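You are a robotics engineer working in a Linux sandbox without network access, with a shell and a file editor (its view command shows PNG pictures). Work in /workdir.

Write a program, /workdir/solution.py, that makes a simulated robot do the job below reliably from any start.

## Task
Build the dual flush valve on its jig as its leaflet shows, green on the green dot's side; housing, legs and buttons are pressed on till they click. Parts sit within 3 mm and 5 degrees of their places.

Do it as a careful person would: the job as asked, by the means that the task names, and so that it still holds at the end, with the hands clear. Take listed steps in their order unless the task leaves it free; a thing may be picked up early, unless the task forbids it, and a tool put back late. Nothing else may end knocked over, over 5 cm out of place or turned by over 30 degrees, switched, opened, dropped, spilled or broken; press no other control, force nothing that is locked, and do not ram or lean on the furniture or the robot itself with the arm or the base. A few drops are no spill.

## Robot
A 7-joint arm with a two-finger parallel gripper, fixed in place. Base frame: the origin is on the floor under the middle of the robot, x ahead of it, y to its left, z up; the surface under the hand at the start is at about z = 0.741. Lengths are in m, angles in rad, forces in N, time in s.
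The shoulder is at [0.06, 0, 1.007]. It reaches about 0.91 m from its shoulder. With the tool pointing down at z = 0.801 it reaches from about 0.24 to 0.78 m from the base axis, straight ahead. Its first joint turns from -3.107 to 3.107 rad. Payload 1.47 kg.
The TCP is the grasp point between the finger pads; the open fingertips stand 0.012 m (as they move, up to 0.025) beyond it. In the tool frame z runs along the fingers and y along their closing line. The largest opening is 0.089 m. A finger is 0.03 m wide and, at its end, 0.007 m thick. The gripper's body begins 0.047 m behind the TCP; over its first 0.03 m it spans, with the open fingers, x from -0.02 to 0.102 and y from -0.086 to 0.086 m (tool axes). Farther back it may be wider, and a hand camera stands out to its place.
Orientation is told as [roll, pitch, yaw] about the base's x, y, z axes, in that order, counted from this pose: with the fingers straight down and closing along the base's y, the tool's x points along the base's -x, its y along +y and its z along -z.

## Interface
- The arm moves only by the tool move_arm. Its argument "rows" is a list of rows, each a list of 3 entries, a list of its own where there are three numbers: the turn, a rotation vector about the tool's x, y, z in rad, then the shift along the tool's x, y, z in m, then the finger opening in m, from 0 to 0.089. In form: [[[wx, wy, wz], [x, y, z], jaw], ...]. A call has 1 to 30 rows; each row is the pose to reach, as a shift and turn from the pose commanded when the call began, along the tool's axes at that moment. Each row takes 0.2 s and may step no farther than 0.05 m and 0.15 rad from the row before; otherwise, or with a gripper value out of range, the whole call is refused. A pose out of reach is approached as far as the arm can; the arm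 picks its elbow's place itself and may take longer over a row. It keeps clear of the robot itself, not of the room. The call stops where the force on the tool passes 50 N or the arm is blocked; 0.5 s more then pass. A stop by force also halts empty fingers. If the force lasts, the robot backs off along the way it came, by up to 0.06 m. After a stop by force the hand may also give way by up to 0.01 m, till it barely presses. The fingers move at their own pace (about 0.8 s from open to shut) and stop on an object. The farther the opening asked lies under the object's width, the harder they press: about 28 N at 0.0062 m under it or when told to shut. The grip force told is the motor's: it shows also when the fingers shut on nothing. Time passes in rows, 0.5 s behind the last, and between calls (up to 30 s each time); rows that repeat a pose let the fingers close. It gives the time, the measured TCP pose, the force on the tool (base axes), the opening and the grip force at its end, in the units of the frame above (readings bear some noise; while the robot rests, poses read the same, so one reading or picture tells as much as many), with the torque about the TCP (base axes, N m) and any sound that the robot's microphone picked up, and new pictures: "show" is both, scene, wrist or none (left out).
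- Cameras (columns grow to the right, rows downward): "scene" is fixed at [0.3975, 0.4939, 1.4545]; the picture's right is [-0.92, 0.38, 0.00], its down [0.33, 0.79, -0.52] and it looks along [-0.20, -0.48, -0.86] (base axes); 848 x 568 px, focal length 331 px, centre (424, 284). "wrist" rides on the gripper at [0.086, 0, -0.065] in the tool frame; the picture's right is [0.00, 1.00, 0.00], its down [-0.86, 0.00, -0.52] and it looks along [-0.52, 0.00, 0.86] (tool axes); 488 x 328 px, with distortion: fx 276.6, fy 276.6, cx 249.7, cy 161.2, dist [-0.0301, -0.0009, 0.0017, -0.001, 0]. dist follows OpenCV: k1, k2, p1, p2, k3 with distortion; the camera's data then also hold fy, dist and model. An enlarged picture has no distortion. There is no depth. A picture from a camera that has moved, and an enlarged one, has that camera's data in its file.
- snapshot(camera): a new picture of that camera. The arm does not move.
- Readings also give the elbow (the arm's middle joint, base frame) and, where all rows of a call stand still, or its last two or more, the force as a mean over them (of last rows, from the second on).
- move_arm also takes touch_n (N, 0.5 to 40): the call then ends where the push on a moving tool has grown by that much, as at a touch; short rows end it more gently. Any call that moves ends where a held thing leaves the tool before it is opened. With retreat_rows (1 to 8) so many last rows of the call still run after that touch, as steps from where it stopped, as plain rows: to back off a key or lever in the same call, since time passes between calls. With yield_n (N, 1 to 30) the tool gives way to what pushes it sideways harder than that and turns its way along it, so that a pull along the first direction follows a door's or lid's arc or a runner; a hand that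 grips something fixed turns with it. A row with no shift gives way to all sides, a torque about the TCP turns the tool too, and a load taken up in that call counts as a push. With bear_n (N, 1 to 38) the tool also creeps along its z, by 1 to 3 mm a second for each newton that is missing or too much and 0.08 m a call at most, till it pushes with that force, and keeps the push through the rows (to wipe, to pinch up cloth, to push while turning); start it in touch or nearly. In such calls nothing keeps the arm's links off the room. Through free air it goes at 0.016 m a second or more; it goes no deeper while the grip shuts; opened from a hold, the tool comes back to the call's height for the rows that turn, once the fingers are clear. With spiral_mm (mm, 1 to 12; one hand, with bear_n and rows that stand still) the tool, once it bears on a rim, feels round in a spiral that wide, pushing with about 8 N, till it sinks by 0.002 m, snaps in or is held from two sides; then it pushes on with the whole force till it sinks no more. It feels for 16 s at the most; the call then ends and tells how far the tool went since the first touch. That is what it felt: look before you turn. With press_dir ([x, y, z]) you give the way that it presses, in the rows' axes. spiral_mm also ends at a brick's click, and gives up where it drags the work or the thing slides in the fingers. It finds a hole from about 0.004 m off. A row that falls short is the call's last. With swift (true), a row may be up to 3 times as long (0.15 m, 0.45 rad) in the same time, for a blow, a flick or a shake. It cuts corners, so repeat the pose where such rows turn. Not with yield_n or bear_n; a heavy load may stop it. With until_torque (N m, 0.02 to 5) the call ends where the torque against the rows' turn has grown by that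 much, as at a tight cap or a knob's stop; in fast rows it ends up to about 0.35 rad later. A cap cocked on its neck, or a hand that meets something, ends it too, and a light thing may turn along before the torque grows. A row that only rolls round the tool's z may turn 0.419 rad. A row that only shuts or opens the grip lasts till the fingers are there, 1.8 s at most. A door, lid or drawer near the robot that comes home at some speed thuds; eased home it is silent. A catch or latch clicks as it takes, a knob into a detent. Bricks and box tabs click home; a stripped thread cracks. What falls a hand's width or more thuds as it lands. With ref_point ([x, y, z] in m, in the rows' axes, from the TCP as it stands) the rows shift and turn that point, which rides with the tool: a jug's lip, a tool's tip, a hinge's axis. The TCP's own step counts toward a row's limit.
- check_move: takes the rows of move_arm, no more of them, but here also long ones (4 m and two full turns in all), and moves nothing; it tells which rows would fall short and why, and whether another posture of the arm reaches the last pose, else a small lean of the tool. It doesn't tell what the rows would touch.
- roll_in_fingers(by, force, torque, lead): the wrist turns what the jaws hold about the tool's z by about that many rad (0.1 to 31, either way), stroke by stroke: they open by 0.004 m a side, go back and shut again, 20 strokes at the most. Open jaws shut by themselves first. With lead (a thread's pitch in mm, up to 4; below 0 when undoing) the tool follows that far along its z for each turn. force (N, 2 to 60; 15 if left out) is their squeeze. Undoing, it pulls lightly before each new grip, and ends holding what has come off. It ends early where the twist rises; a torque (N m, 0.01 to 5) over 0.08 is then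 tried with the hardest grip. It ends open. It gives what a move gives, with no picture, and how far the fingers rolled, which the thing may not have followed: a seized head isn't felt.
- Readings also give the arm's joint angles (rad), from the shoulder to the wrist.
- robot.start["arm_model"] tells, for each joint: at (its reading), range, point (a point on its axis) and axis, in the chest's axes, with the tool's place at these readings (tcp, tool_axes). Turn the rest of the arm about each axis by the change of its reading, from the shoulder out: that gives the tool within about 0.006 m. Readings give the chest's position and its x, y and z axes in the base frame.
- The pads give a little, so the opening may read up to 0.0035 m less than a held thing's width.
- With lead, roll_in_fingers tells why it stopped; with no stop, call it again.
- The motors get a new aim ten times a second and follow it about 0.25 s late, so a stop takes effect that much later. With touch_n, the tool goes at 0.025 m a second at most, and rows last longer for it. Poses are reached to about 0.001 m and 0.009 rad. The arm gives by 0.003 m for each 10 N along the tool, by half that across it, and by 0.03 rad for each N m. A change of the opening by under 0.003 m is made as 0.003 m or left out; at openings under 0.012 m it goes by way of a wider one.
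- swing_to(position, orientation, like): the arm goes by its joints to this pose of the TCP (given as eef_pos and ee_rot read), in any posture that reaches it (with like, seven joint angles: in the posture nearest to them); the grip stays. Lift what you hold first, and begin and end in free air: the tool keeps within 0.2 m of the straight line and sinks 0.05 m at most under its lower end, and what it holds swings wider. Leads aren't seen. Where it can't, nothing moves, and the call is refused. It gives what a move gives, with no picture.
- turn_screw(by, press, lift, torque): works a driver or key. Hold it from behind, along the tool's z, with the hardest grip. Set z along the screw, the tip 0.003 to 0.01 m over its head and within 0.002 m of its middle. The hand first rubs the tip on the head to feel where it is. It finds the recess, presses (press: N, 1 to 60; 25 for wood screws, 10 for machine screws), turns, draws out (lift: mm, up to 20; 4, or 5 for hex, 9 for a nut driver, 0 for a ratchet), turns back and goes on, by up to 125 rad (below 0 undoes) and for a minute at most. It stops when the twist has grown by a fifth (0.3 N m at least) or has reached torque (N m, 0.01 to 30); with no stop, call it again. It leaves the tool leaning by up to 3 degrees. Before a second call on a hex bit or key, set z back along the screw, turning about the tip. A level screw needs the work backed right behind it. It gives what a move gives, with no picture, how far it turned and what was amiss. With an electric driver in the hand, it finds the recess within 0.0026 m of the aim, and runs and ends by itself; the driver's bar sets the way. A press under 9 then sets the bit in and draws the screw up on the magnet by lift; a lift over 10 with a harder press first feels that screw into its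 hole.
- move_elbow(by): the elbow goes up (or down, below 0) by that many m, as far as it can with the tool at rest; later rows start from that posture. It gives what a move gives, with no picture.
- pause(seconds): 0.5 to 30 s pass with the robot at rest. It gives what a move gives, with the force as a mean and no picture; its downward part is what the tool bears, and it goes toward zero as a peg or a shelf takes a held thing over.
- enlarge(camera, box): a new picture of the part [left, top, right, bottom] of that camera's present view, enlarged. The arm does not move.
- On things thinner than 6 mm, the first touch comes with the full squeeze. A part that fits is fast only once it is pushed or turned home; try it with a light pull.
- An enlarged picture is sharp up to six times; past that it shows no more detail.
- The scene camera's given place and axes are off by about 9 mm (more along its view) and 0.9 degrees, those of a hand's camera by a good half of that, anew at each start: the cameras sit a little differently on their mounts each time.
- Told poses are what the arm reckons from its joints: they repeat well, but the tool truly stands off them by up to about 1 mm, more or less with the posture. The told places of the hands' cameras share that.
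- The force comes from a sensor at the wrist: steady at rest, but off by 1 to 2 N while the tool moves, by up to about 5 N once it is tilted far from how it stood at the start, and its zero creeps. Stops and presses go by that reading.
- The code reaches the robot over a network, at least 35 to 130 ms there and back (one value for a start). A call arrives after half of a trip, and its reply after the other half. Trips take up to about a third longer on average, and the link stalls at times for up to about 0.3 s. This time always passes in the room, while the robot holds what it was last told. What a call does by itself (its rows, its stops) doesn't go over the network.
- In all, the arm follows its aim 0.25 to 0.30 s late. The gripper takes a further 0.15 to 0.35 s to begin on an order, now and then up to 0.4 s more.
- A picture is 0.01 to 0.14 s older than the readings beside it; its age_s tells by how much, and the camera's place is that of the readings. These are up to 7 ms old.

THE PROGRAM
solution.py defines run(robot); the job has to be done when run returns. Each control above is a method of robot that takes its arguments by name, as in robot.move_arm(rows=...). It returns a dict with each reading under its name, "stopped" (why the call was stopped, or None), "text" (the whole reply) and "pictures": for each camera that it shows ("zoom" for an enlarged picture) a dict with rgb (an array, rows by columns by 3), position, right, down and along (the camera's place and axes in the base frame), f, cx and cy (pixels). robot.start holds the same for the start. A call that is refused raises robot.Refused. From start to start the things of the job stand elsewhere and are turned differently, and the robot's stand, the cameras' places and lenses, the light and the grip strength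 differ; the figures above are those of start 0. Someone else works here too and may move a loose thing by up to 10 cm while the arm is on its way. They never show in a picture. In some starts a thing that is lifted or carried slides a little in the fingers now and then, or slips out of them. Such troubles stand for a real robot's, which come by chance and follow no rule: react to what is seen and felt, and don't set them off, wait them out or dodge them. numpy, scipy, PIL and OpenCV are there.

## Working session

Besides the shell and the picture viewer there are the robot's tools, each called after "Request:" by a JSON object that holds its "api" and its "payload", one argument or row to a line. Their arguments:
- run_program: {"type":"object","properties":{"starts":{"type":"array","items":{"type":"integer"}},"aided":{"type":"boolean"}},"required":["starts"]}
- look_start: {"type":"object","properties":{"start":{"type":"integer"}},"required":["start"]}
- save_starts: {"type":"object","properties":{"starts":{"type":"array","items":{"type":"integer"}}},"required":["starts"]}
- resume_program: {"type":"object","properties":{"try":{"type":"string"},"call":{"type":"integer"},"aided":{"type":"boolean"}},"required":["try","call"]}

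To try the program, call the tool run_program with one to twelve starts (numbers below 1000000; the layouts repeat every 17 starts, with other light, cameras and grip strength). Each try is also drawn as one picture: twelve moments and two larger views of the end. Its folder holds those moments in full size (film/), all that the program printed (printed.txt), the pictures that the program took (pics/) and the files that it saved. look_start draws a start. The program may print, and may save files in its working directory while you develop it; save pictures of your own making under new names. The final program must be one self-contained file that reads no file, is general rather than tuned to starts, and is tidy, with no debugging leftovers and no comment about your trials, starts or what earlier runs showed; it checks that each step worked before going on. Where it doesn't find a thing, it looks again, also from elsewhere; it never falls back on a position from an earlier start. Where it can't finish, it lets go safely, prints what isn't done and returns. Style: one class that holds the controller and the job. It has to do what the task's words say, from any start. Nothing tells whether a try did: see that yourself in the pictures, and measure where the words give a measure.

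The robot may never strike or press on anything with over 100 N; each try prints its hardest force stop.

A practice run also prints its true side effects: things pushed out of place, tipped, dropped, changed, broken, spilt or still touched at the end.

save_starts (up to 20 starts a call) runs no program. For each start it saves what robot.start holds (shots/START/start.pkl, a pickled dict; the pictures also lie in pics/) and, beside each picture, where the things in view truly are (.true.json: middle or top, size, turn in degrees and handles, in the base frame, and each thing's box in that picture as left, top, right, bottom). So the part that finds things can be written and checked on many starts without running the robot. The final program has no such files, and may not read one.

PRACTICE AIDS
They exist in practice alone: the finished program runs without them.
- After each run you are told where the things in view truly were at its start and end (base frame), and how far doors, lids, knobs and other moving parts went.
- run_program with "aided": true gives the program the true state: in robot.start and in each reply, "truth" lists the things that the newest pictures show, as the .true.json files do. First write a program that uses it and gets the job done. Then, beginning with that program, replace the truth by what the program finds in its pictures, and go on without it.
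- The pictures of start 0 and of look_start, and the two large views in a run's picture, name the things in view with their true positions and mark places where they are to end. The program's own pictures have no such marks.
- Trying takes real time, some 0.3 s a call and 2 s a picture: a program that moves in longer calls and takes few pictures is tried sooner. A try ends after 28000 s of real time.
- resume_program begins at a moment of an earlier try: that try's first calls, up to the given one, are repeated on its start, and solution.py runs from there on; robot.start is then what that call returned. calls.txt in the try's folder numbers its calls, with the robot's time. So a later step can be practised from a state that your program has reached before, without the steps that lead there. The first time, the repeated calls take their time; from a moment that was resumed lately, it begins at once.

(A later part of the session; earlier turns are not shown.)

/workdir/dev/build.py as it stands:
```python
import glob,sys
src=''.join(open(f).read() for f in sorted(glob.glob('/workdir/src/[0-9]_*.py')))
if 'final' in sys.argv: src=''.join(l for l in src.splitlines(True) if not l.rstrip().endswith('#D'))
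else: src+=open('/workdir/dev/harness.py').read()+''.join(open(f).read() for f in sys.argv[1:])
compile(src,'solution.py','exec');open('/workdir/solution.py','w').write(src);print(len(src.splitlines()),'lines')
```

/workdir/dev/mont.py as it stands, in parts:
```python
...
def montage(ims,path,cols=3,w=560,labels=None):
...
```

Request:
{"api": "run_program", "payload": {
  "starts": [100,101,102,103,104,105,106,107,108,109,110,111]
}}

```text
start 100: the program ran to its end; ended at 848 s after 466 calls; force stops 0; side effects: none; picture: runs/018_start100/film.png
truly, at the start (base frame, m): seal ring middle [0.233, 0.664, 0.737], turned -41.0 degrees; plunger tube middle [0.248, 0.582, 0.775], turned 143.0 degrees; yellow float middle [0.148, 0.626, 0.748], turned 159.0 degrees; ring weight middle [0.115, 0.397, 0.739], turned 40.0 degrees; black bridge middle [0.254, 0.354, 0.741], turned 155.0 degrees; green push rod middle [0.516, 0.199, 0.774], turned -62.0 degrees; blue push rod middle [0.538, 0.158, 0.774], turned -62.0 degrees; button bezel middle [0.463, 0.126, 0.739], turned -47.0 degrees; valve housing middle [0.172, 0.516, 0.765], turned 59.0 degrees; bridge leg middle [0.473, 0.28, 0.801], turned -62.0 degrees; bridge leg middle [0.494, 0.239, 0.801], turned -62.0 degrees; large flush button middle [0.539, 0.369, 0.745], turned -21.0 degrees; small flush button middle [0.364, 0.196, 0.745], turned 19.0 degrees; drilled block middle [0.505, 0.219, 0.744], turned -62.0 degrees; valve insert middle [0.677, 0.065, 0.756], turned -44.0 degrees; flow meter middle [0.716, 0.105, 0.774], turned -44.0 degrees
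truly, at the end (base frame, m): black bridge middle [0.38, 0.444, 0.886], turned -44.0 degrees; button bezel middle [0.379, 0.445, 0.9], turned -44.0 degrees; valve housing middle [0.38, 0.443, 0.805], turned 28.0 degrees; bridge leg middle [0.349, 0.473, 0.836], turned -45.0 degrees; bridge leg middle [0.41, 0.413, 0.836], turned -44.0 degrees; large flush button middle [0.367, 0.457, 0.913], turned -10.0 degrees; small flush button middle [0.392, 0.431, 0.913], turned -166.0 degrees; valve base middle [0.38, 0.443, 0.773], turned -44.0 degrees; bench vice screw bar middle [0.65, 0.491, 0.899], turned to 0.0 degrees (shut 0.0, open 200.0); leaflet middle [0.415, 0.701, 0.865], turned -44.0 degrees; bench vice jaw middle [0.702, 0.544, 0.923], slid to 0.0 (shut 0.0, open 0.08); drilled block middle [0.505, 0.219, 0.744], turned -62.0 degrees
truly, parts that move: bench vice screw bar turns from 0 (shut) to 200 (open) degrees: 0 at the start, 0 to 0 on the way, 0 at the end; bench vice jaw slides from 0 (shut) to 80 (open) mm: 0 at the start, 0 to 0 on the way, 0 at the end; brown spares box right lid wing turns from 90 (shut) to 0 (open) degrees: 0 at the start, 0 to 0 on the way, 0 at the end
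the ring weight slipped out of the fingers
the ring weight slipped out of the fingers
the blue button slipped out of the fingers
The valve is built.

start 101: the program ran to its end; ended at 614 s after 338 calls; force stops 0; side effects: none; picture: runs/018_start101/film.png
truly, at the start (base frame, m): seal ring middle [0.35, 0.185, 0.754], turned -52.0 degrees; plunger tube middle [0.051, 0.472, 0.792], turned -79.0 degrees; yellow float middle [0.306, 0.516, 0.765], turned 55.0 degrees; ring weight middle [0.296, 0.409, 0.756], turned -43.0 degrees; black bridge middle [0.697, 0.122, 0.758], turned 148.0 degrees; green push rod middle [0.635, 0.303, 0.791], turned -75.0 degrees; blue push rod middle [0.647, 0.259, 0.791], turned -75.0 degrees; button bezel middle [0.433, 0.141, 0.756], turned -156.0 degrees; valve housing middle [0.246, 0.314, 0.782], turned -23.0 degrees; bridge leg middle [0.611, 0.392, 0.818], turned -75.0 degrees; bridge leg middle [0.623, 0.347, 0.818], turned -75.0 degrees; large flush button middle [0.578, 0.084, 0.762], turned 74.0 degrees; small flush button middle [0.277, 0.2, 0.762], turned -55.0 degrees; valve base middle [0.402, 0.352, 0.79], turned -48.0 degrees; valve insert middle [0.671, -0.047, 0.773], turned -48.0 degrees; flow meter middle [0.713, -0.01, 0.791], turned -48.0 degrees
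truly, at the end (base frame, m): plunger tube middle [0.402, 0.352, 0.84], turned -123.0 degrees; black bridge middle [0.403, 0.352, 0.903], turned -48.0 degrees; button bezel middle [0.402, 0.353, 0.917], turned -48.0 degrees; valve housing middle [0.402, 0.352, 0.822], turned -37.0 degrees; bridge leg middle [0.373, 0.384, 0.853], turned 27.0 degrees; bridge leg middle [0.43, 0.32, 0.853], turned -18.0 degrees; large flush button middle [0.391, 0.365, 0.93], turned 104.0 degrees; small flush button middle [0.415, 0.339, 0.93], turned 121.0 degrees; valve base middle [0.402, 0.352, 0.79], turned -48.0 degrees; bench vice screw bar middle [0.675, 0.38, 0.916], turned to 0.0 degrees (shut 0.0, open 200.0); leaflet middle [0.448, 0.598, 0.882], turned -44.0 degrees; bench vice jaw middle [0.731, 0.43, 0.94], slid to 0.0 (shut 0.0, open 0.08); drilled block middle [0.629, 0.325, 0.761], turned -75.0 degrees
truly, parts that move: bench vice screw bar turns from 0 (shut) to 200 (open) degrees: 0 at the start, 0 to 0 on the way, 0 at the end; bench vice jaw slides from 0 (shut) to 80 (open) mm: 0 at the start, 0 to 0 on the way, 0 at the end; brown spares box right front ear turns from 90 (shut) to 0 (open) degrees: -0 at the start, -0 to -0 on the way, -0 at the end; brown spares box right side turns from 90 (shut) to 0 (open) degrees: -0 at the start, -0 to -0 on the way, -0 at the end; brown spares box inner wall turns from 90 (shut) to 0 (open) degrees: 0 at the start, 0 to 0 on the way, 0 at the end; brown spares box right back ear turns from 90 (shut) to 0 (open) degrees: 0 at the start, 0 to 0 on the way, 0 at the end
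the bezel is no longer where it was
The valve is built.

start 102: the program ran to its end; ended at 657 s after 338 calls; force stops 0; side effects: none; picture: runs/018_start102/film.png
truly, at the start (base frame, m): seal ring middle [0.032, 0.496, 0.741], turned -77.0 degrees; plunger tube middle [0.208, 0.304, 0.78], turned 24.0 degrees; yellow float middle [0.149, 0.533, 0.752], turned -125.0 degrees; ring weight middle [0.194, 0.383, 0.743], turned -28.0 degrees; black bridge middle [0.666, 0.421, 0.745], turned -21.0 degrees; green push rod middle [0.53, 0.338, 0.778], turned -47.0 degrees; blue push rod middle [0.561, 0.305, 0.778], turned -47.0 degrees; button bezel middle [0.417, 0.298, 0.743], turned 146.0 degrees; valve housing middle [0.24, 0.585, 0.769], turned -54.0 degrees; bridge leg middle [0.467, 0.406, 0.805], turned -47.0 degrees; bridge leg middle [0.499, 0.372, 0.805], turned -47.0 degrees; large flush button middle [0.515, 0.506, 0.749], turned 168.0 degrees; small flush button middle [0.285, 0.365, 0.749], turned 104.0 degrees; valve insert middle [0.653, 0.098, 0.76], turned -41.0 degrees; flow meter middle [0.689, 0.14, 0.778], turned -41.0 degrees; valve insert middle [0.694, 0.062, 0.76], turned -41.0 degrees
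truly, at the end (base frame, m): black bridge middle [0.334, 0.459, 0.89], turned -41.0 degrees; button bezel middle [0.333, 0.459, 0.905], turned -41.0 degrees; valve housing middle [0.334, 0.458, 0.81], turned -71.0 degrees; bridge leg middle [0.301, 0.486, 0.84], turned -41.0 degrees; bridge leg middle [0.366, 0.43, 0.84], turned -41.0 degrees; large flush button middle [0.32, 0.471, 0.917], turned 16.0 degrees; small flush button middle [0.348, 0.447, 0.917], turned -138.0 degrees; valve base middle [0.334, 0.458, 0.777], turned -41.0 degrees; bench vice screw bar middle [0.601, 0.521, 0.903], turned to 0.0 degrees (shut 0.0, open 200.0); leaflet middle [0.35, 0.707, 0.87], turned -41.0 degrees; drilled block middle [0.514, 0.355, 0.748], turned -47.0 degrees; bench vice jaw middle [0.65, 0.578, 0.927], slid to 0.0 (shut 0.0, open 0.08)
truly, parts that move: bench vice screw bar turns from 0 (shut) to 200 (open) degrees: 0 at the start, 0 to 0 on the way, 0 at the end; bench vice jaw slides from 0 (shut) to 80 (open) mm: 0 at the start, 0 to 0 on the way, 0 at the end; brown spares box right side turns from 90 (shut) to 0 (open) degrees: -0 at the start, -0 to -0 on the way, -0 at the end; brown spares box right back ear turns from 90 (shut) to 0 (open) degrees: 0 at the start, 0 to 0 on the way, 0 at the end
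the float is no longer where it was
The valve is built.

start 103: the program ran to its end; ended at 606 s after 345 calls; force stops 0; side effects: none; picture: runs/018_start103/film.png
truly, at the start (base frame, m): seal ring middle [0.256, 0.439, 0.742], turned 172.0 degrees; plunger tube middle [0.098, 0.585, 0.781], turned 162.0 degrees; yellow float middle [0.216, 0.653, 0.753], turned 2.0 degrees; ring weight middle [0.396, 0.355, 0.744], turned -111.0 degrees; black bridge middle [0.488, 0.211, 0.746], turned 13.0 degrees; green push rod middle [0.607, 0.273, 0.78], turned -54.0 degrees; blue push rod middle [0.634, 0.235, 0.78], turned -54.0 degrees; button bezel middle [0.314, 0.311, 0.745], turned -13.0 degrees; valve housing middle [0.305, 0.568, 0.771], turned 33.0 degrees; bridge leg middle [0.554, 0.348, 0.806], turned -54.0 degrees; bridge leg middle [0.581, 0.31, 0.806], turned -54.0 degrees; large flush button middle [0.785, 0.343, 0.75], turned 123.0 degrees; small flush button middle [0.59, 0.402, 0.75], turned -73.0 degrees; valve base middle [0.452, 0.468, 0.778], turned -43.0 degrees; drilled block middle [0.594, 0.291, 0.75], turned -54.0 degrees; bench vice screw bar middle [0.721, 0.521, 0.904], turned to 0.0 degrees (shut 0.0, open 200.0)
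truly, at the end (base frame, m): black bridge middle [0.452, 0.467, 0.891], turned -43.0 degrees; button bezel middle [0.452, 0.468, 0.906], turned -44.0 degrees; valve housing middle [0.452, 0.468, 0.811], turned 8.0 degrees; bridge leg middle [0.42, 0.497, 0.841], turned -44.0 degrees; bridge leg middle [0.483, 0.438, 0.841], turned 137.0 degrees; large flush button middle [0.44, 0.48, 0.918], turned -167.0 degrees; small flush button middle [0.466, 0.455, 0.918], turned 167.0 degrees; valve base middle [0.452, 0.468, 0.778], turned -43.0 degrees; bench vice screw bar middle [0.721, 0.521, 0.904], turned to 0.0 degrees (shut 0.0, open 200.0); bench vice jaw middle [0.772, 0.575, 0.928], slid to 0.0 (shut 0.0, open 0.08); leaflet middle [0.451, 0.736, 0.871], turned -45.0 degrees; drilled block middle [0.594, 0.292, 0.75], turned -54.0 degrees
truly, parts that move: bench vice screw bar turns from 0 (shut) to 200 (open) degrees: 0 at the start, 0 to 0 on the way, 0 at the end; bench vice jaw slides from 0 (shut) to 80 (open) mm: 0 at the start, 0 to 0 on the way, 0 at the end; brown spares box right front ear turns from 90 (shut) to 0 (open) degrees: -0 at the start, -0 to -0 on the way, -0 at the end; brown spares box right side turns from 90 (shut) to 0 (open) degrees: -0 at the start, -0 to -0 on the way, -0 at the end; brown spares box wall top turns from 90 (shut) to 0 (open) degrees: -0 at the start, -0 to -0 on the way, -0 at the end; brown spares box right back ear turns from 90 (shut) to 0 (open) degrees: 0 at the start, 0 to 0 on the way, 0 at the end
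the blue button slipped out of the fingers
The valve is built.

start 104: the program ran to its end; ended at 580 s after 315 calls; force stops 0; side effects: none; picture: runs/018_start104/film.png
truly, at the start (base frame, m): seal ring middle [0.204, 0.457, 0.752], turned -168.0 degrees; plunger tube middle [0.341, 0.632, 0.79], turned -173.0 degrees; yellow float middle [0.292, 0.536, 0.763], turned 168.0 degrees; ring weight middle [0.398, 0.289, 0.754], turned 7.0 degrees; black bridge middle [0.683, 0.437, 0.756], turned 146.0 degrees; green push rod middle [0.634, 0.309, 0.789], turned -43.0 degrees; blue push rod middle [0.667, 0.278, 0.789], turned -43.0 degrees; button bezel middle [0.324, 0.397, 0.754], turned -29.0 degrees; valve housing middle [0.217, 0.682, 0.78], turned -28.0 degrees; bridge leg middle [0.567, 0.372, 0.816], turned -43.0 degrees; bridge leg middle [0.6, 0.341, 0.816], turned -43.0 degrees; large flush button middle [0.536, 0.219, 0.76], turned 53.0 degrees; small flush button middle [0.332, 0.314, 0.76], turned 109.0 degrees; drilled block middle [0.617, 0.325, 0.759], turned -43.0 degrees; valve base middle [0.429, 0.488, 0.788], turned -41.0 degrees
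truly, at the end (base frame, m): plunger tube middle [0.429, 0.488, 0.838], turned 176.0 degrees; black bridge middle [0.43, 0.488, 0.901], turned -41.0 degrees; button bezel middle [0.429, 0.489, 0.915], turned -41.0 degrees; valve housing middle [0.429, 0.488, 0.82], turned -50.0 degrees; bridge leg middle [0.397, 0.516, 0.851], turned -26.0 degrees; bridge leg middle [0.461, 0.459, 0.851], turned 154.0 degrees; large flush button middle [0.416, 0.5, 0.928], turned 80.0 degrees; small flush button middle [0.444, 0.477, 0.928], turned 114.0 degrees; valve base middle [0.429, 0.488, 0.788], turned -41.0 degrees; bench vice screw bar middle [0.696, 0.55, 0.914], turned to 0.0 degrees (shut 0.0, open 200.0); leaflet middle [0.474, 0.711, 0.88], turned -39.0 degrees; bench vice jaw middle [0.745, 0.607, 0.938], slid to 0.0 (shut 0.0, open 0.08); drilled block middle [0.617, 0.325, 0.759], turned -43.0 degrees
truly, parts that move: bench vice screw bar turns from 0 (shut) to 200 (open) degrees: 0 at the start, 0 to 0 on the way, 0 at the end; bench vice jaw slides from 0 (shut) to 80 (open) mm: 0 at the start, 0 to 0 on the way, 0 at the end; brown spares box right front ear turns from 90 (shut) to 0 (open) degrees: -0 at the start, -0 to -0 on the way, -0 at the end; brown spares box right side turns from 90 (shut) to 0 (open) degrees: -0 at the start, -0 to -0 on the way, -0 at the end; brown spares box right back ear turns from 90 (shut) to 0 (open) degrees: 0 at the start, 0 to 0 on the way, 0 at the end
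The valve is built.

start 105: the program ran to its end; ended at 740 s after 411 calls; force stops 0; side effects: none; picture: runs/018_start105/film.png
truly, at the start (base frame, m): seal ring middle [0.246, 0.532, 0.742], turned -172.0 degrees; plunger tube middle [0.32, 0.587, 0.78], turned 121.0 degrees; yellow float middle [0.165, 0.481, 0.753], turned -19.0 degrees; ring weight middle [0.326, 0.351, 0.744], turned 152.0 degrees; black bridge middle [0.291, 0.264, 0.746], turned 147.0 degrees; green push rod middle [0.637, 0.367, 0.779], turned -44.0 degrees; blue push rod middle [0.67, 0.336, 0.779], turned -44.0 degrees; button bezel middle [0.49, 0.237, 0.744], turned -161.0 degrees; valve housing middle [0.138, 0.631, 0.77], turned -26.0 degrees; bridge leg middle [0.57, 0.431, 0.806], turned -44.0 degrees; bridge leg middle [0.603, 0.399, 0.806], turned -44.0 degrees; large flush button middle [0.38, 0.28, 0.75], turned -120.0 degrees; small flush button middle [0.493, 0.147, 0.75], turned 113.0 degrees; valve base middle [0.419, 0.423, 0.778], turned -49.0 degrees; bench vice screw bar middle [0.692, 0.448, 0.904], turned to 0.0 degrees (shut 0.0, open 200.0); drilled block middle [0.62, 0.383, 0.749], turned -44.0 degrees
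truly, at the end (base frame, m): black bridge middle [0.419, 0.424, 0.891], turned -49.0 degrees; button bezel middle [0.419, 0.425, 0.905], turned -48.0 degrees; valve housing middle [0.419, 0.423, 0.81], turned -72.0 degrees; bridge leg middle [0.391, 0.455, 0.841], turned -37.0 degrees; bridge leg middle [0.447, 0.39, 0.841], turned 147.0 degrees; large flush button middle [0.408, 0.437, 0.918], turned -125.0 degrees; small flush button middle [0.431, 0.411, 0.918], turned -48.0 degrees; valve base middle [0.419, 0.423, 0.778], turned -49.0 degrees; bench vice screw bar middle [0.692, 0.448, 0.904], turned to 0.0 degrees (shut 0.0, open 200.0); leaflet middle [0.439, 0.68, 0.87], turned -47.0 degrees; bench vice jaw middle [0.749, 0.498, 0.928], slid to 0.0 (shut 0.0, open 0.08); drilled block middle [0.62, 0.383, 0.749], turned -44.0 degrees
truly, parts that move: bench vice screw bar turns from 0 (shut) to 200 (open) degrees: 0 at the start, 0 to 0 on the way, 0 at the end; bench vice jaw slides from 0 (shut) to 80 (open) mm: 0 at the start, 0 to 0 on the way, 0 at the end; brown spares box right side turns from 90 (shut) to 0 (open) degrees: -0 at the start, -0 to -0 on the way, -0 at the end; brown spares box right back ear turns from 90 (shut) to 0 (open) degrees: 0 at the start, 0 to 0 on the way, 0 at the end; brown spares box right front ear turns from 90 (shut) to 0 (open) degrees: -0 at the start, -0 to -0 on the way, -0 at the end
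the ring weight slipped out of the fingers
the ring weight slipped out of the fingers
the bezel slipped out of the fingers
The valve is built.

start 106: the program ran to its end; ended at 603 s after 328 calls; force stops 0; side effects: none; picture: runs/018_start106/film.png
truly, at the start (base frame, m): seal ring middle [0.136, 0.359, 0.754], turned 134.0 degrees; plunger tube middle [0.237, 0.467, 0.792], turned -84.0 degrees; yellow float middle [0.17, 0.602, 0.765], turned -60.0 degrees; ring weight middle [0.062, 0.571, 0.756], turned 141.0 degrees; black bridge middle [0.459, 0.186, 0.758], turned -163.0 degrees; green push rod middle [0.596, 0.286, 0.791], turned -39.0 degrees; blue push rod middle [0.632, 0.257, 0.791], turned -39.0 degrees; button bezel middle [0.283, 0.244, 0.756], turned -86.0 degrees; valve housing middle [0.099, 0.435, 0.782], turned 60.0 degrees; bridge leg middle [0.524, 0.344, 0.818], turned -39.0 degrees; bridge leg middle [0.56, 0.315, 0.818], turned -39.0 degrees; large flush button middle [0.474, 0.08, 0.762], turned 125.0 degrees; small flush button middle [0.593, 0.466, 0.762], turned 135.0 degrees; brown spares box right front ear middle [-0.04, 0.587, 0.751], turned to -0.0 degrees (shut 90.0, open 0.0); brown spares box right side middle [0.022, 0.654, 0.751], turned to -0.0 degrees (shut 90.0, open 0.0)
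truly, at the end (base frame, m): black bridge middle [0.374, 0.385, 0.903], turned -43.0 degrees; button bezel middle [0.374, 0.385, 0.917], turned -43.0 degrees; valve housing middle [0.373, 0.385, 0.822], turned 17.0 degrees; bridge leg middle [0.342, 0.414, 0.853], turned 152.0 degrees; bridge leg middle [0.405, 0.356, 0.853], turned -28.0 degrees; large flush button middle [0.361, 0.397, 0.93], turned 156.0 degrees; small flush button middle [0.388, 0.371, 0.93], turned -147.0 degrees; valve base middle [0.373, 0.385, 0.79], turned -43.0 degrees; bench vice screw bar middle [0.642, 0.441, 0.916], turned to 0.0 degrees (shut 0.0, open 200.0); bench vice jaw middle [0.693, 0.496, 0.94], slid to 0.0 (shut 0.0, open 0.08); leaflet middle [0.364, 0.646, 0.883], turned -42.0 degrees; drilled block middle [0.578, 0.3, 0.761], turned -39.0 degrees
truly, parts that move: brown spares box right front ear turns from 90 (shut) to 0 (open) degrees: -0 at the start, -0 to -0 on the way, -0 at the end; brown spares box right side turns from 90 (shut) to 0 (open) degrees: -0 at the start, -0 to -0 on the way, -0 at the end; brown spares box right back ear turns from 90 (shut) to 0 (open) degrees: 0 at the start, 0 to 0 on the way, 0 at the end; bench vice screw bar turns from 0 (shut) to 200 (open) degrees: 0 at the start, 0 to 0 on the way, 0 at the end; bench vice jaw slides from 0 (shut) to 80 (open) mm: 0 at the start, 0 to 0 on the way, 0 at the end
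the fingers did not get a proper hold of the second leg
The valve is built.

start 107: the program ran to its end; ended at 567 s after 306 calls; force stops 0; side effects: none; picture: runs/018_start107/film.png
truly, at the start (base frame, m): seal ring middle [0.309, 0.291, 0.742], turned -146.0 degrees; plunger tube middle [0.259, 0.506, 0.781], turned -123.0 degrees; yellow float middle [0.261, 0.421, 0.753], turned -149.0 degrees; ring weight middle [0.362, 0.481, 0.744], turned -152.0 degrees; black bridge middle [0.374, 0.205, 0.746], turned 65.0 degrees; green push rod middle [0.67, 0.261, 0.78], turned -54.0 degrees; blue push rod middle [0.697, 0.224, 0.78], turned -54.0 degrees; button bezel middle [0.524, 0.137, 0.745], turned -70.0 degrees; valve housing middle [0.315, 0.571, 0.771], turned 88.0 degrees; bridge leg middle [0.616, 0.336, 0.806], turned -54.0 degrees; bridge leg middle [0.643, 0.299, 0.806], turned -54.0 degrees; large flush button middle [0.449, 0.071, 0.75], turned -33.0 degrees; small flush button middle [0.661, 0.151, 0.75], turned 33.0 degrees; valve base middle [0.44, 0.384, 0.778], turned -48.0 degrees; leaflet middle [0.51, 0.627, 0.871], turned -48.0 degrees; bench vice screw bar middle [0.713, 0.416, 0.904], turned to 0.0 degrees (shut 0.0, open 200.0)
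truly, at the end (base frame, m): plunger tube middle [0.44, 0.384, 0.829], turned -149.0 degrees; black bridge middle [0.441, 0.384, 0.891], turned -48.0 degrees; button bezel middle [0.441, 0.384, 0.906], turned -47.0 degrees; valve housing middle [0.44, 0.384, 0.811], turned 58.0 degrees; bridge leg middle [0.411, 0.416, 0.841], turned -47.0 degrees; bridge leg middle [0.469, 0.352, 0.841], turned -33.0 degrees; large flush button middle [0.43, 0.397, 0.918], turned -173.0 degrees; small flush button middle [0.453, 0.37, 0.918], turned 56.0 degrees; valve base middle [0.44, 0.384, 0.778], turned -48.0 degrees; bench vice screw bar middle [0.713, 0.416, 0.904], turned to 0.0 degrees (shut 0.0, open 200.0); leaflet middle [0.51, 0.627, 0.871], turned -48.0 degrees; bench vice jaw middle [0.768, 0.466, 0.928], slid to 0.0 (shut 0.0, open 0.08); drilled block middle [0.657, 0.28, 0.75], turned -54.0 degrees
truly, parts that move: bench vice screw bar turns from 0 (shut) to 200 (open) degrees: 0 at the start, 0 to 0 on the way, 0 at the end; bench vice jaw slides from 0 (shut) to 80 (open) mm: 0 at the start, 0 to 0 on the way, 0 at the end; brown spares box right side turns from 90 (shut) to 0 (open) degrees: -0 at the start, -0 to -0 on the way, -0 at the end; brown spares box right front ear turns from 90 (shut) to 0 (open) degrees: -0 at the start, -0 to -0 on the way, -0 at the end; brown spares box right back ear turns from 90 (shut) to 0 (open) degrees: 0 at the start, 0 to 0 on the way, 0 at the end
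The valve is built.

start 108: the program ran to its end; ended at 619 s after 328 calls; force stops 0; side effects: none; picture: runs/018_start108/film.png
truly, at the start (base frame, m): seal ring middle [0.578, 0.254, 0.744], turned -9.0 degrees; plunger tube middle [0.564, 0.325, 0.783], turned 88.0 degrees; yellow float middle [0.467, 0.443, 0.755], turned 140.0 degrees; ring weight middle [0.326, 0.385, 0.746], turned -165.0 degrees; black bridge middle [0.454, -0.071, 0.748], turned -151.0 degrees; green push rod middle [0.622, -0.119, 0.782], turned -106.0 degrees; blue push rod middle [0.609, -0.164, 0.782], turned -106.0 degrees; button bezel middle [0.362, 0.148, 0.747], turned -143.0 degrees; valve housing middle [0.333, 0.305, 0.773], turned -53.0 degrees; bridge leg middle [0.646, -0.031, 0.808], turned -106.0 degrees; bridge leg middle [0.634, -0.075, 0.808], turned -106.0 degrees; large flush button middle [0.349, 0.027, 0.753], turned -9.0 degrees; small flush button middle [0.405, -0.212, 0.753], turned 37.0 degrees; valve base middle [0.537, 0.096, 0.78], turned -86.0 degrees; leaflet middle [0.744, 0.228, 0.873], turned -87.0 degrees; brown spares box right front ear middle [0.379, 0.528, 0.742], turned to -0.0 degrees (shut 90.0, open 0.0)
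truly, at the end (base frame, m): plunger tube middle [0.538, 0.096, 0.831], turned 54.0 degrees; black bridge middle [0.538, 0.097, 0.894], turned -86.0 degrees; green push rod middle [0.537, 0.115, 0.882], turned 94.0 degrees; button bezel middle [0.538, 0.098, 0.908], turned -85.0 degrees; valve housing middle [0.537, 0.096, 0.813], turned -101.0 degrees; bridge leg middle [0.535, 0.139, 0.844], turned 78.0 degrees; bridge leg middle [0.54, 0.053, 0.844], turned 78.0 degrees; large flush button middle [0.537, 0.115, 0.921], turned -13.0 degrees; small flush button middle [0.54, 0.079, 0.921], turned -115.0 degrees; valve base middle [0.537, 0.096, 0.78], turned -86.0 degrees; bench vice screw bar middle [0.77, -0.05, 0.906], turned to 0.0 degrees (shut 0.0, open 200.0); leaflet middle [0.744, 0.228, 0.873], turned -87.0 degrees; bench vice jaw middle [0.844, -0.045, 0.93], slid to 0.0 (shut 0.0, open 0.08); drilled block middle [0.628, -0.097, 0.752], turned -106.0 degrees
truly, parts that move: brown spares box right front ear turns from 90 (shut) to 0 (open) degrees: -0 at the start, -0 to -0 on the way, -0 at the end; bench vice screw bar turns from 0 (shut) to 200 (open) degrees: 0 at the start, 0 to 0 on the way, 0 at the end; bench vice jaw slides from 0 (shut) to 80 (open) mm: 0 at the start, 0 to 0 on the way, 0 at the end; brown spares box right back ear turns from 90 (shut) to 0 (open) degrees: 0 at the start, 0 to 0 on the way, 0 at the end; brown spares box right side turns from 90 (shut) to 0 (open) degrees: -0 at the start, -0 to -0 on the way, -0 at the end; brown spares box inner wall turns from 90 (shut) to 0 (open) degrees: 0 at the start, 0 to 0 on the way, 0 at the end
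the seal ring is no longer where it was
The valve is built.

start 109: the program ran to its end; ended at 567 s after 325 calls; force stops 0; side effects: none; picture: runs/018_start109/film.png
truly, at the start (base frame, m): seal ring middle [0.419, 0.292, 0.74], turned 8.0 degrees; plunger tube middle [0.258, 0.678, 0.779], turned 4.0 degrees; yellow float middle [0.313, 0.57, 0.751], turned 121.0 degrees; ring weight middle [0.435, 0.573, 0.742], turned -38.0 degrees; black bridge middle [0.544, 0.294, 0.744], turned -129.0 degrees; green push rod middle [0.697, 0.318, 0.778], turned -30.0 degrees; blue push rod middle [0.737, 0.295, 0.778], turned -30.0 degrees; button bezel middle [0.593, 0.19, 0.743], turned -27.0 degrees; valve housing middle [0.346, 0.474, 0.769], turned -31.0 degrees; bridge leg middle [0.617, 0.364, 0.804], turned -30.0 degrees; bridge leg middle [0.657, 0.341, 0.804], turned -30.0 degrees; large flush button middle [0.68, 0.125, 0.749], turned -73.0 degrees; small flush button middle [0.645, 0.241, 0.749], turned 88.0 degrees; valve base middle [0.507, 0.432, 0.776], turned -45.0 degrees
truly, at the end (base frame, m): plunger tube middle [0.507, 0.433, 0.827], turned -30.0 degrees; black bridge middle [0.507, 0.433, 0.89], turned -45.0 degrees; button bezel middle [0.507, 0.434, 0.904], turned -45.0 degrees; valve housing middle [0.507, 0.432, 0.809], turned -50.0 degrees; bridge leg middle [0.477, 0.463, 0.84], turned -15.0 degrees; bridge leg middle [0.537, 0.402, 0.84], turned 165.0 degrees; large flush button middle [0.494, 0.447, 0.917], turned 146.0 degrees; small flush button middle [0.52, 0.42, 0.917], turned 103.0 degrees; valve base middle [0.507, 0.432, 0.776], turned -45.0 degrees; bench vice screw bar middle [0.778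, 0.475, 0.903], turned to 0.0 degrees (shut 0.0, open 200.0); drilled block middle [0.677, 0.329, 0.748], turned -30.0 degrees; leaflet middle [0.541, 0.693, 0.869], turned -47.0 degrees; bench vice jaw middle [0.831, 0.527, 0.926], slid to 0.0 (shut 0.0, open 0.08)
truly, parts that move: bench vice screw bar turns from 0 (shut) to 200 (open) degrees: 0 at the start, 0 to 0 on the way, 0 at the end; bench vice jaw slides from 0 (shut) to 80 (open) mm: 0 at the start, 0 to 0 on the way, 0 at the end; brown spares box right side turns from 90 (shut) to 0 (open) degrees: -0 at the start, -0 to -0 on the way, -0 at the end; brown spares box right back ear turns from 90 (shut) to 0 (open) degrees: 0 at the start, 0 to 0 on the way, 0 at the end; brown spares box right front ear turns from 90 (shut) to 0 (open) degrees: -0 at the start, -0 to -0 on the way, -0 at the end
The valve is built.

start 110: the program ran to its end; ended at 658 s after 350 calls; force stops 0; side effects: none; picture: runs/018_start110/film.png
truly, at the start (base frame, m): seal ring middle [0.302, 0.451, 0.747], turned -57.0 degrees; plunger tube middle [0.292, 0.634, 0.785], turned -99.0 degrees; yellow float middle [0.226, 0.416, 0.758], turned -59.0 degrees; ring weight middle [0.231, 0.514, 0.749], turned -164.0 degrees; black bridge middle [0.52, 0.238, 0.751], turned -152.0 degrees; green push rod middle [0.58, 0.4, 0.784], turned -55.0 degrees; blue push rod middle [0.606, 0.362, 0.784], turned -55.0 degrees; button bezel middle [0.409, 0.332, 0.749], turned -131.0 degrees; valve housing middle [0.166, 0.561, 0.775], turned 164.0 degrees; bridge leg middle [0.527, 0.476, 0.811], turned -55.0 degrees; bridge leg middle [0.553, 0.438, 0.811], turned -55.0 degrees; large flush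 button middle [0.421, 0.252, 0.755], turned 72.0 degrees; small flush button middle [0.73, 0.429, 0.755], turned 94.0 degrees; valve insert middle [0.702, 0.165, 0.766], turned -43.0 degrees
truly, at the end (base frame, m): black bridge middle [0.397, 0.537, 0.896], turned -43.0 degrees; button bezel middle [0.397, 0.539, 0.91], turned -43.0 degrees; valve housing middle [0.397, 0.537, 0.815], turned 135.0 degrees; bridge leg middle [0.366, 0.566, 0.846], turned -59.0 degrees; bridge leg middle [0.428, 0.507, 0.846], turned -44.0 degrees; large flush button middle [0.384, 0.55, 0.923], turned -96.0 degrees; small flush button middle [0.411, 0.525, 0.923], turned 20.0 degrees; valve base middle [0.397, 0.537, 0.783], turned -43.0 degrees; drilled block middle [0.566, 0.419, 0.754], turned -55.0 degrees; leaflet middle [0.403, 0.804, 0.876], turned -40.0 degrees
truly, parts that move: bench vice screw bar turns from 0 (shut) to 200 (open) degrees: 0 at the start, 0 to 0 on the way, 0 at the end; bench vice jaw slides from 0 (shut) to 80 (open) mm: 0 at the start, 0 to 0 on the way, 0 at the end; brown spares box right side turns from 90 (shut) to 0 (open) degrees: -0 at the start, -0 to -0 on the way, -0 at the end; brown spares box right front ear turns from 90 (shut) to 0 (open) degrees: -0 at the start, -0 to -0 on the way, -0 at the end
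the plunger slipped out of the fingers
The valve is built.

start 111: the program ran to its end; ended at 608 s after 327 calls; force stops 0; side effects: none; picture: runs/018_start111/film.png
truly, at the start (base frame, m): seal ring middle [0.185, 0.276, 0.742], turned -71.0 degrees; plunger tube middle [0.139, 0.548, 0.78], turned 148.0 degrees; yellow float middle [0.21, 0.608, 0.753], turned -1.0 degrees; ring weight middle [0.34, 0.215, 0.744], turned -165.0 degrees; black bridge middle [0.487, 0.268, 0.746], turned -131.0 degrees; green push rod middle [0.584, 0.135, 0.779], turned -52.0 degrees; blue push rod middle [0.612, 0.099, 0.779], turned -52.0 degrees; button bezel middle [0.295, 0.291, 0.744], turned -148.0 degrees; valve housing middle [0.072, 0.404, 0.77], turned -96.0 degrees; bridge leg middle [0.528, 0.208, 0.806], turned -52.0 degrees; bridge leg middle [0.556, 0.172, 0.806], turned -52.0 degrees; large flush button middle [0.65, 0.204, 0.75], turned 59.0 degrees; small flush button middle [0.614, 0.323, 0.75], turned -117.0 degrees; valve base middle [0.417, 0.359, 0.778], turned -45.0 degrees; leaflet middle [0.438, 0.607, 0.87], turned -47.0 degrees
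truly, at the end (base frame, m): black bridge middle [0.418, 0.359, 0.891], turned -45.0 degrees; button bezel middle [0.418, 0.36, 0.905], turned -43.0 degrees; valve housing middle [0.417, 0.359, 0.81], turned -136.0 degrees; bridge leg middle [0.387, 0.389, 0.841], turned -30.0 degrees; bridge leg middle [0.448, 0.328, 0.841], turned 150.0 degrees; large flush button middle [0.405, 0.372, 0.918], turned 89.0 degrees; small flush button middle [0.431, 0.347, 0.918], turned -103.0 degrees; valve base middle [0.417, 0.359, 0.778], turned -45.0 degrees; bench vice screw bar middle [0.688, 0.404, 0.904], turned to 0.0 degrees (shut 0.0, open 200.0); leaflet middle [0.438, 0.607, 0.87], turned -47.0 degrees; bench vice jaw middle [0.74, 0.457, 0.928], slid to 0.0 (shut 0.0, open 0.08); drilled block middle [0.57, 0.154, 0.749], turned -52.0 degrees
truly, parts that move: bench vice screw bar turns from 0 (shut) to 200 (open) degrees: 0 at the start, 0 to 0 on the way, 0 at the end; bench vice jaw slides from 0 (shut) to 80 (open) mm: 0 at the start, 0 to 0 on the way, 0 at the end; brown spares box right front ear turns from 90 (shut) to 0 (open) degrees: -0 at the start, -0 to -0 on the way, -0 at the end; brown spares box right side turns from 90 (shut) to 0 (open) degrees: -0 at the start, -0 to -0 on the way, -0 at the end; brown spares box right back ear turns from 90 (shut) to 0 (open) degrees: 0 at the start, 0 to 0 on the way, 0 at the end; brown spares box right lid wing turns from 90 (shut) to 0 (open) degrees: 0 at the start, 0 to 0 on the way, 0 at the end; brown spares box inner wall turns from 90 (shut) to 0 (open) degrees: 0 at the start, 0 to 0 on the way, 0 at the end
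the seal ring is no longer where it was
The valve is built.
```

```bash
cd /workdir; cp solution.py dev/solution_018.py; cp -r src dev/src_ctx6c; ls runs/018_start100 runs/018_start100/pics | head -12; cat runs/018_start100/printed.txt; grep -n -i "left the tool\|thud" runs/018_start1*/calls.txt | cut -c1-220; sed -n 1,3p runs/018_start106/calls.txt | cut -c1-200
```

```text
runs/018_start100:
calls.txt
film
film.png
pics
printed.txt
solution.py

runs/018_start100/pics:
000_scene.json
000_scene.png
000_wrist.json
the ring weight slipped out of the fingers
the ring weight slipped out of the fingers
the blue button slipped out of the fingers
The valve is built.
1 1.0 s move_arm
2 5.2 s move_arm
3 5.3 s enlarge
```

```bash
cd /workdir; ls runs/018_start100/pics | grep png | wc -l; ls runs/018_start100/pics | grep png | sed -n 1,6p; ls runs/018_start100/film; cat dev/mont.py; python3 - <<'E'
import re
for s in (100,105,106):
    L=[l.split() for l in open(f'runs/018_start{s}/calls.txt')]
    print(s,' '.join(l[0] for l in L if l[3]=='enlarge'))
E
```

```text
166
000_scene.png
000_wrist.png
005_zoom.png
008_zoom.png
010_zoom.png
011_zoom.png
00_0s.png
01_33s.png
02_92s.png
03_122s.png
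04_159s.png
05_199s.png
06_277s.png
07_358s.png
08_451s.png
09_563s.png
10_699s.png
11_848s.png
import cv2, numpy as np
def montage(ims,path,cols=3,w=560,labels=None):
    out=[]
    h=int(w*ims[0].shape[0]/ims[0].shape[1])
    for i,im in enumerate(ims):
        im=cv2.resize(np.ascontiguousarray(im),(w,h),interpolation=cv2.INTER_AREA if w<im.shape[1] else cv2.INTER_CUBIC)
        if labels: cv2.putText(im,str(labels[i]),(3,14),0,.45,(255,255,0),1)
        out.append(im)
    while len(out)%cols: out.append(np.zeros_like(out[0]))
    M=np.vstack([np.hstack(out[i:i+cols]) for i in range(0,len(out),cols)])
    cv2.imwrite(path,M[...,::-1])
100 4 6 8 9 11 12 14 16 17 18 19 22 23 24 25 27 28 29 30 33 36 39 40 46 49 52 55 56 61 63 66 70 71 77 80 83 90 91 92 93 95 96 97 98 100 101 102 103 105 106 107 108 110 112 114 117 120 128 129 130 131 134 135 136 137 139 140 141 142 144 145 146 147 149 152 155 158 161 165 166 172 175 178 182 183 190 202 205 208 212 213 218 230 233 236 239 240 245 256 258 261 265 266 272 274 277 281 282 288 290 293 297 298 306 309 312 316 317 324 326 329 332 333 340 354 356 359 367 368 369 370 372 373 374 375 378 379 380 381 384 385 386 387 389 391 393 396 399 402 410 413 416 420 423 426 433 436 438 440 443 446 447 452 465
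105 4 7 9 10 12 13 15 18 19 20 21 24 25 26 27 29 30 31 32 35 38 41 42 47 49 52 55 56 61 63 66 70 71 77 79 82 89 90 91 92 94 95 96 97 99 100 101 102 104 105 106 107 109 111 113 116 119 126 127 128 129 131 132 133 134 136 137 138 139 141 142 143 144 146 148 150 152 155 159 160 166 168 171 175 176 183 193 195 198 201 202 209 220 222 225 229 230 234 241 251 254 257 261 262 267 270 273 276 277 283 286 289 293 294 302 305 308 315 316 317 318 320 321 322 323 325 326 327 328 330 331 332 333 335 337 339 342 345 348 349 354 357 360 363 364 369 381 384 387 391 392 398 410
106 3 5 8 10 11 13 14 16 18 19 20 21 24 25 26 27 29 30 31 32 35 38 41 42 49 52 55 58 59 65 67 70 74 75 83 86 89 93 94 102 105 108 112 113 120 132 134 137 142 143 149 162 165 168 174 177 180 181 186 198 200 203 207 208 213 217 220 225 226 232 235 238 242 243 249 252 255 259 260 265 267 270 274 275 282 295 299 302 306 307 314 327
```

```bash
cd /workdir/dev; cat > pv.py <<'E'
# pv.py RUN:call,call ... -> a.png (pictures of a final-build run)
import sys,cv2
from mont import montage
I=[];N=[];w=300;c=5
for a in sys.argv[1:]:
    if a[0]=='w': w=int(a[1:]);continue
    if a[0]=='c': c=int(a[1:]);continue
    r,cs=a.split(':')
    for k in cs.split(','):
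        I.append(cv2.imread(f'/workdir/runs/{r}/pics/{int(k)+1:03d}_zoom.png')[...,::-1]);N.append(r[-3:]+':'+k)
montage(I,'a.png',c,w,N)
E
ls ../runs/018_start100/pics | grep zoom.png | cut -c1-3 | tr '\n' ' ' | cut -c1-400; cat ../runs/018_start100/pics/008_zoom.json | tr -d ' \n' | cut -c1-500
```

```text
005 008 010 011 014 015 017 020 021 022 023 027 028 029 030 032 033 034 035 039 043 047 048 055 059 063 066 068 074 077 080 085 086 094 098 101 109 110 111 112 115 116 117 118 120 121 122 123 125 126 127 128 131 133 135 139 142 151 152 153 154 157 158 159 160 162 163 164 165 168 169 170 171 174 177 180 184 187 191 192 199 202 205 210 211 219 231 235 238 242 243 249 261 265 268 271 272 277 289 291 
{"position":[0.377,0.3545,1.0642],"right":[-0.9999,-0.0158,0.0008],"down":[-0.0131,0.857,0.5151],"along":[-0.0088,0.5149,-0.8571],"f":542.8,"cx":246.0,"cy":321.8,"age_s":0.045}
```

```bash
cd /workdir/dev; cat > pv.py <<'E'
# pv.py [wN cN] RUN:call,call ... -> a.png (pictures of a final-build run; negative = index from the end)
import sys,cv2,glob
from mont import montage
I=[];N=[];w=300;c=5
for a in sys.argv[1:]:
    if a[0]=='w': w=int(a[1:]);continue
    if a[0]=='c': c=int(a[1:]);continue
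    r,cs=a.split(':');d=f'/workdir/runs/{r}'
    E=[int(l.split()[0]) for l in open(d+'/calls.txt') if 'enlarge' in l];P=sorted(glob.glob(d+'/pics/*_zoom.png'),key=lambda p:int(p.split('/')[-1].split('_')[0]))
    for k in map(int,cs.split(',')):
        j=k if k<0 else E.index(k);I.append(cv2.imread(P[j])[...,::-1]);N.append(f'{r[9:]}:{E[j]}')
montage(I,'a.png',c,w,N)
E
python3 pv.py w250 c6 018_start100:83,112,120,152,161,172 018_start105:82,111,119,148,155,166 018_start106:165,168,174,177,186,198
```

```text
(no output)
```

View /workdir/dev/a.png

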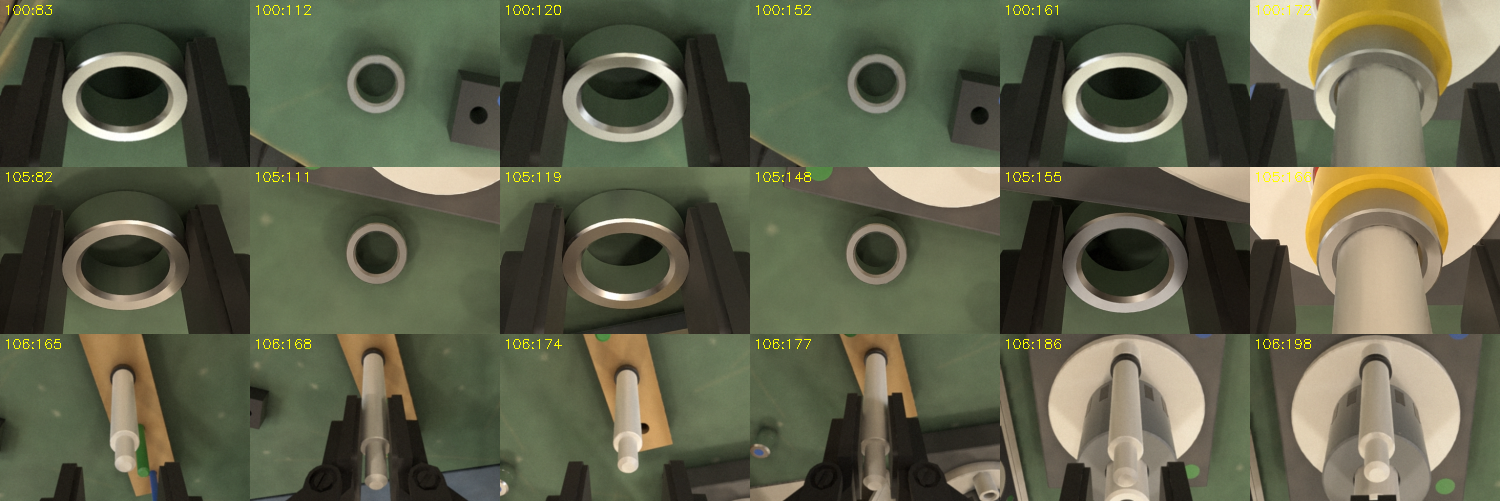

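```bash
cd /workdir/dev; python3 build.py
```

```text
1794 lines
```

Request:
{"api": "run_program", "payload": {
  "starts": [100,105,106],
  "aided": true
}}

```text
start 100: the program ran to its end; ended at 676 s after 360 calls; force stops 0; side effects: none; picture: runs/019_start100/film.png
truly, at the start (base frame, m): seal ring middle [0.233, 0.664, 0.737], turned -41.0 degrees; plunger tube middle [0.248, 0.582, 0.775], turned 143.0 degrees; yellow float middle [0.148, 0.626, 0.748], turned 159.0 degrees; ring weight middle [0.115, 0.397, 0.739], turned 40.0 degrees; black bridge middle [0.254, 0.354, 0.741], turned 155.0 degrees; green push rod middle [0.516, 0.199, 0.774], turned -62.0 degrees; blue push rod middle [0.538, 0.158, 0.774], turned -62.0 degrees; button bezel middle [0.463, 0.126, 0.739], turned -47.0 degrees; valve housing middle [0.172, 0.516, 0.765], turned 59.0 degrees; bridge leg middle [0.473, 0.28, 0.801], turned -62.0 degrees; bridge leg middle [0.494, 0.239, 0.801], turned -62.0 degrees; large flush button middle [0.539, 0.369, 0.745], turned -21.0 degrees; small flush button middle [0.364, 0.196, 0.745], turned 19.0 degrees; drilled block middle [0.505, 0.219, 0.744], turned -62.0 degrees; valve insert middle [0.677, 0.065, 0.756], turned -44.0 degrees; flow meter middle [0.716, 0.105, 0.774], turned -44.0 degrees
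truly, at the end (base frame, m): black bridge middle [0.38, 0.443, 0.886], turned -45.0 degrees; button bezel middle [0.379, 0.444, 0.9], turned -45.0 degrees; valve housing middle [0.38, 0.443, 0.805], turned 32.0 degrees; bridge leg middle [0.349, 0.473, 0.836], turned -44.0 degrees; bridge leg middle [0.41, 0.413, 0.836], turned 135.0 degrees; large flush button middle [0.366, 0.456, 0.913], turned -7.0 degrees; small flush button middle [0.393, 0.431, 0.913], turned 37.0 degrees; valve base middle [0.38, 0.443, 0.773], turned -44.0 degrees; bench vice screw bar middle [0.65, 0.491, 0.899], turned to 0.0 degrees (shut 0.0, open 200.0); leaflet middle [0.415, 0.701, 0.865], turned -44.0 degrees; bench vice jaw middle [0.702, 0.544, 0.923], slid to 0.0 (shut 0.0, open 0.08); drilled block middle [0.505, 0.219, 0.744], turned -62.0 degrees
truly, parts that move: bench vice screw bar turns from 0 (shut) to 200 (open) degrees: 0 at the start, 0 to 0 on the way, 0 at the end; bench vice jaw slides from 0 (shut) to 80 (open) mm: 0 at the start, 0 to 0 on the way, 0 at the end; brown spares box right lid wing turns from 90 (shut) to 0 (open) degrees: 0 at the start, 0 to 0 on the way, 0 at the end
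the plunger slipped out of the fingers
the fingers did not get a proper hold of the second leg
The valve is built.

start 105: the program ran to its end; ended at 623 s after 344 calls; force stops 0; side effects: none; picture: runs/019_start105/film.png
truly, at the start (base frame, m): seal ring middle [0.246, 0.532, 0.742], turned -172.0 degrees; plunger tube middle [0.32, 0.587, 0.78], turned 121.0 degrees; yellow float middle [0.165, 0.481, 0.753], turned -19.0 degrees; ring weight middle [0.326, 0.351, 0.744], turned 152.0 degrees; black bridge middle [0.291, 0.264, 0.746], turned 147.0 degrees; green push rod middle [0.637, 0.367, 0.779], turned -44.0 degrees; blue push rod middle [0.67, 0.336, 0.779], turned -44.0 degrees; button bezel middle [0.49, 0.237, 0.744], turned -161.0 degrees; valve housing middle [0.138, 0.631, 0.77], turned -26.0 degrees; bridge leg middle [0.57, 0.431, 0.806], turned -44.0 degrees; bridge leg middle [0.603, 0.399, 0.806], turned -44.0 degrees; large flush button middle [0.38, 0.28, 0.75], turned -120.0 degrees; small flush button middle [0.493, 0.147, 0.75], turned 113.0 degrees; valve base middle [0.419, 0.423, 0.778], turned -49.0 degrees; bench vice screw bar middle [0.692, 0.448, 0.904], turned to 0.0 degrees (shut 0.0, open 200.0); drilled block middle [0.62, 0.383, 0.749], turned -44.0 degrees
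truly, at the end (base frame, m): black bridge middle [0.419, 0.423, 0.891], turned -49.0 degrees; button bezel middle [0.419, 0.424, 0.905], turned -49.0 degrees; valve housing middle [0.419, 0.423, 0.81], turned -72.0 degrees; bridge leg middle [0.391, 0.455, 0.841], turned -48.0 degrees; bridge leg middle [0.447, 0.39, 0.841], turned 146.0 degrees; large flush button middle [0.408, 0.437, 0.918], turned -125.0 degrees; small flush button middle [0.431, 0.41, 0.918], turned -48.0 degrees; valve base middle [0.419, 0.423, 0.778], turned -49.0 degrees; bench vice screw bar middle [0.692, 0.448, 0.904], turned to 0.0 degrees (shut 0.0, open 200.0); leaflet middle [0.439, 0.68, 0.87], turned -47.0 degrees; drilled block middle [0.62, 0.383, 0.749], turned -44.0 degrees; bench vice jaw middle [0.749, 0.498, 0.928], slid to 0.0 (shut 0.0, open 0.08)
truly, parts that move: bench vice screw bar turns from 0 (shut) to 200 (open) degrees: 0 at the start, 0 to 0 on the way, 0 at the end; bench vice jaw slides from 0 (shut) to 80 (open) mm: 0 at the start, 0 to 0 on the way, 0 at the end; brown spares box right side turns from 90 (shut) to 0 (open) degrees: -0 at the start, -0 to -0 on the way, -0 at the end; brown spares box right back ear turns from 90 (shut) to 0 (open) degrees: 0 at the start, 0 to 0 on the way, 0 at the end; brown spares box right front ear turns from 90 (shut) to 0 (open) degrees: -0 at the start, -0 to -0 on the way, -0 at the end
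the float slipped out of the fingers
The valve is built.

start 106: the program ran to its end; ended at 586 s after 326 calls; force stops 0; side effects: none; picture: runs/019_start106/film.png
truly, at the start (base frame, m): seal ring middle [0.136, 0.359, 0.754], turned 134.0 degrees; plunger tube middle [0.237, 0.467, 0.792], turned -84.0 degrees; yellow float middle [0.17, 0.602, 0.765], turned -60.0 degrees; ring weight middle [0.062, 0.571, 0.756], turned 141.0 degrees; black bridge middle [0.459, 0.186, 0.758], turned -163.0 degrees; green push rod middle [0.596, 0.286, 0.791], turned -39.0 degrees; blue push rod middle [0.632, 0.257, 0.791], turned -39.0 degrees; button bezel middle [0.283, 0.244, 0.756], turned -86.0 degrees; valve housing middle [0.099, 0.435, 0.782], turned 60.0 degrees; bridge leg middle [0.524, 0.344, 0.818], turned -39.0 degrees; bridge leg middle [0.56, 0.315, 0.818], turned -39.0 degrees; large flush button middle [0.474, 0.08, 0.762], turned 125.0 degrees; small flush button middle [0.593, 0.466, 0.762], turned 135.0 degrees; brown spares box right front ear middle [-0.04, 0.587, 0.751], turned to -0.0 degrees (shut 90.0, open 0.0); brown spares box right side middle [0.022, 0.654, 0.751], turned to -0.0 degrees (shut 90.0, open 0.0)
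truly, at the end (base frame, m): black bridge middle [0.374, 0.385, 0.903], turned -43.0 degrees; button bezel middle [0.374, 0.386, 0.917], turned -42.0 degrees; valve housing middle [0.373, 0.385, 0.822], turned 17.0 degrees; bridge leg middle [0.342, 0.414, 0.853], turned -28.0 degrees; bridge leg middle [0.405, 0.356, 0.853], turned 152.0 degrees; large flush button middle [0.361, 0.398, 0.93], turned 156.0 degrees; small flush button middle [0.388, 0.373, 0.93], turned -147.0 degrees; valve base middle [0.373, 0.385, 0.79], turned -43.0 degrees; bench vice screw bar middle [0.642, 0.441, 0.916], turned to 0.0 degrees (shut 0.0, open 200.0); leaflet middle [0.364, 0.646, 0.883], turned -42.0 degrees; bench vice jaw middle [0.693, 0.496, 0.94], slid to 0.0 (shut 0.0, open 0.08); drilled block middle [0.578, 0.3, 0.761], turned -39.0 degrees
truly, parts that move: brown spares box right front ear turns from 90 (shut) to 0 (open) degrees: -0 at the start, -0 to -0 on the way, -0 at the end; brown spares box right side turns from 90 (shut) to 0 (open) degrees: -0 at the start, -0 to -0 on the way, -0 at the end; brown spares box right back ear turns from 90 (shut) to 0 (open) degrees: 0 at the start, 0 to 0 on the way, 0 at the end; bench vice screw bar turns from 0 (shut) to 200 (open) degrees: 0 at the start, 0 to 0 on the way, 0 at the end; bench vice jaw slides from 0 (shut) to 80 (open) mm: 0 at the start, 0 to 0 on the way, 0 at the end
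the housing did not click
the fingers did not get a proper hold of the first leg
The valve is built.
```

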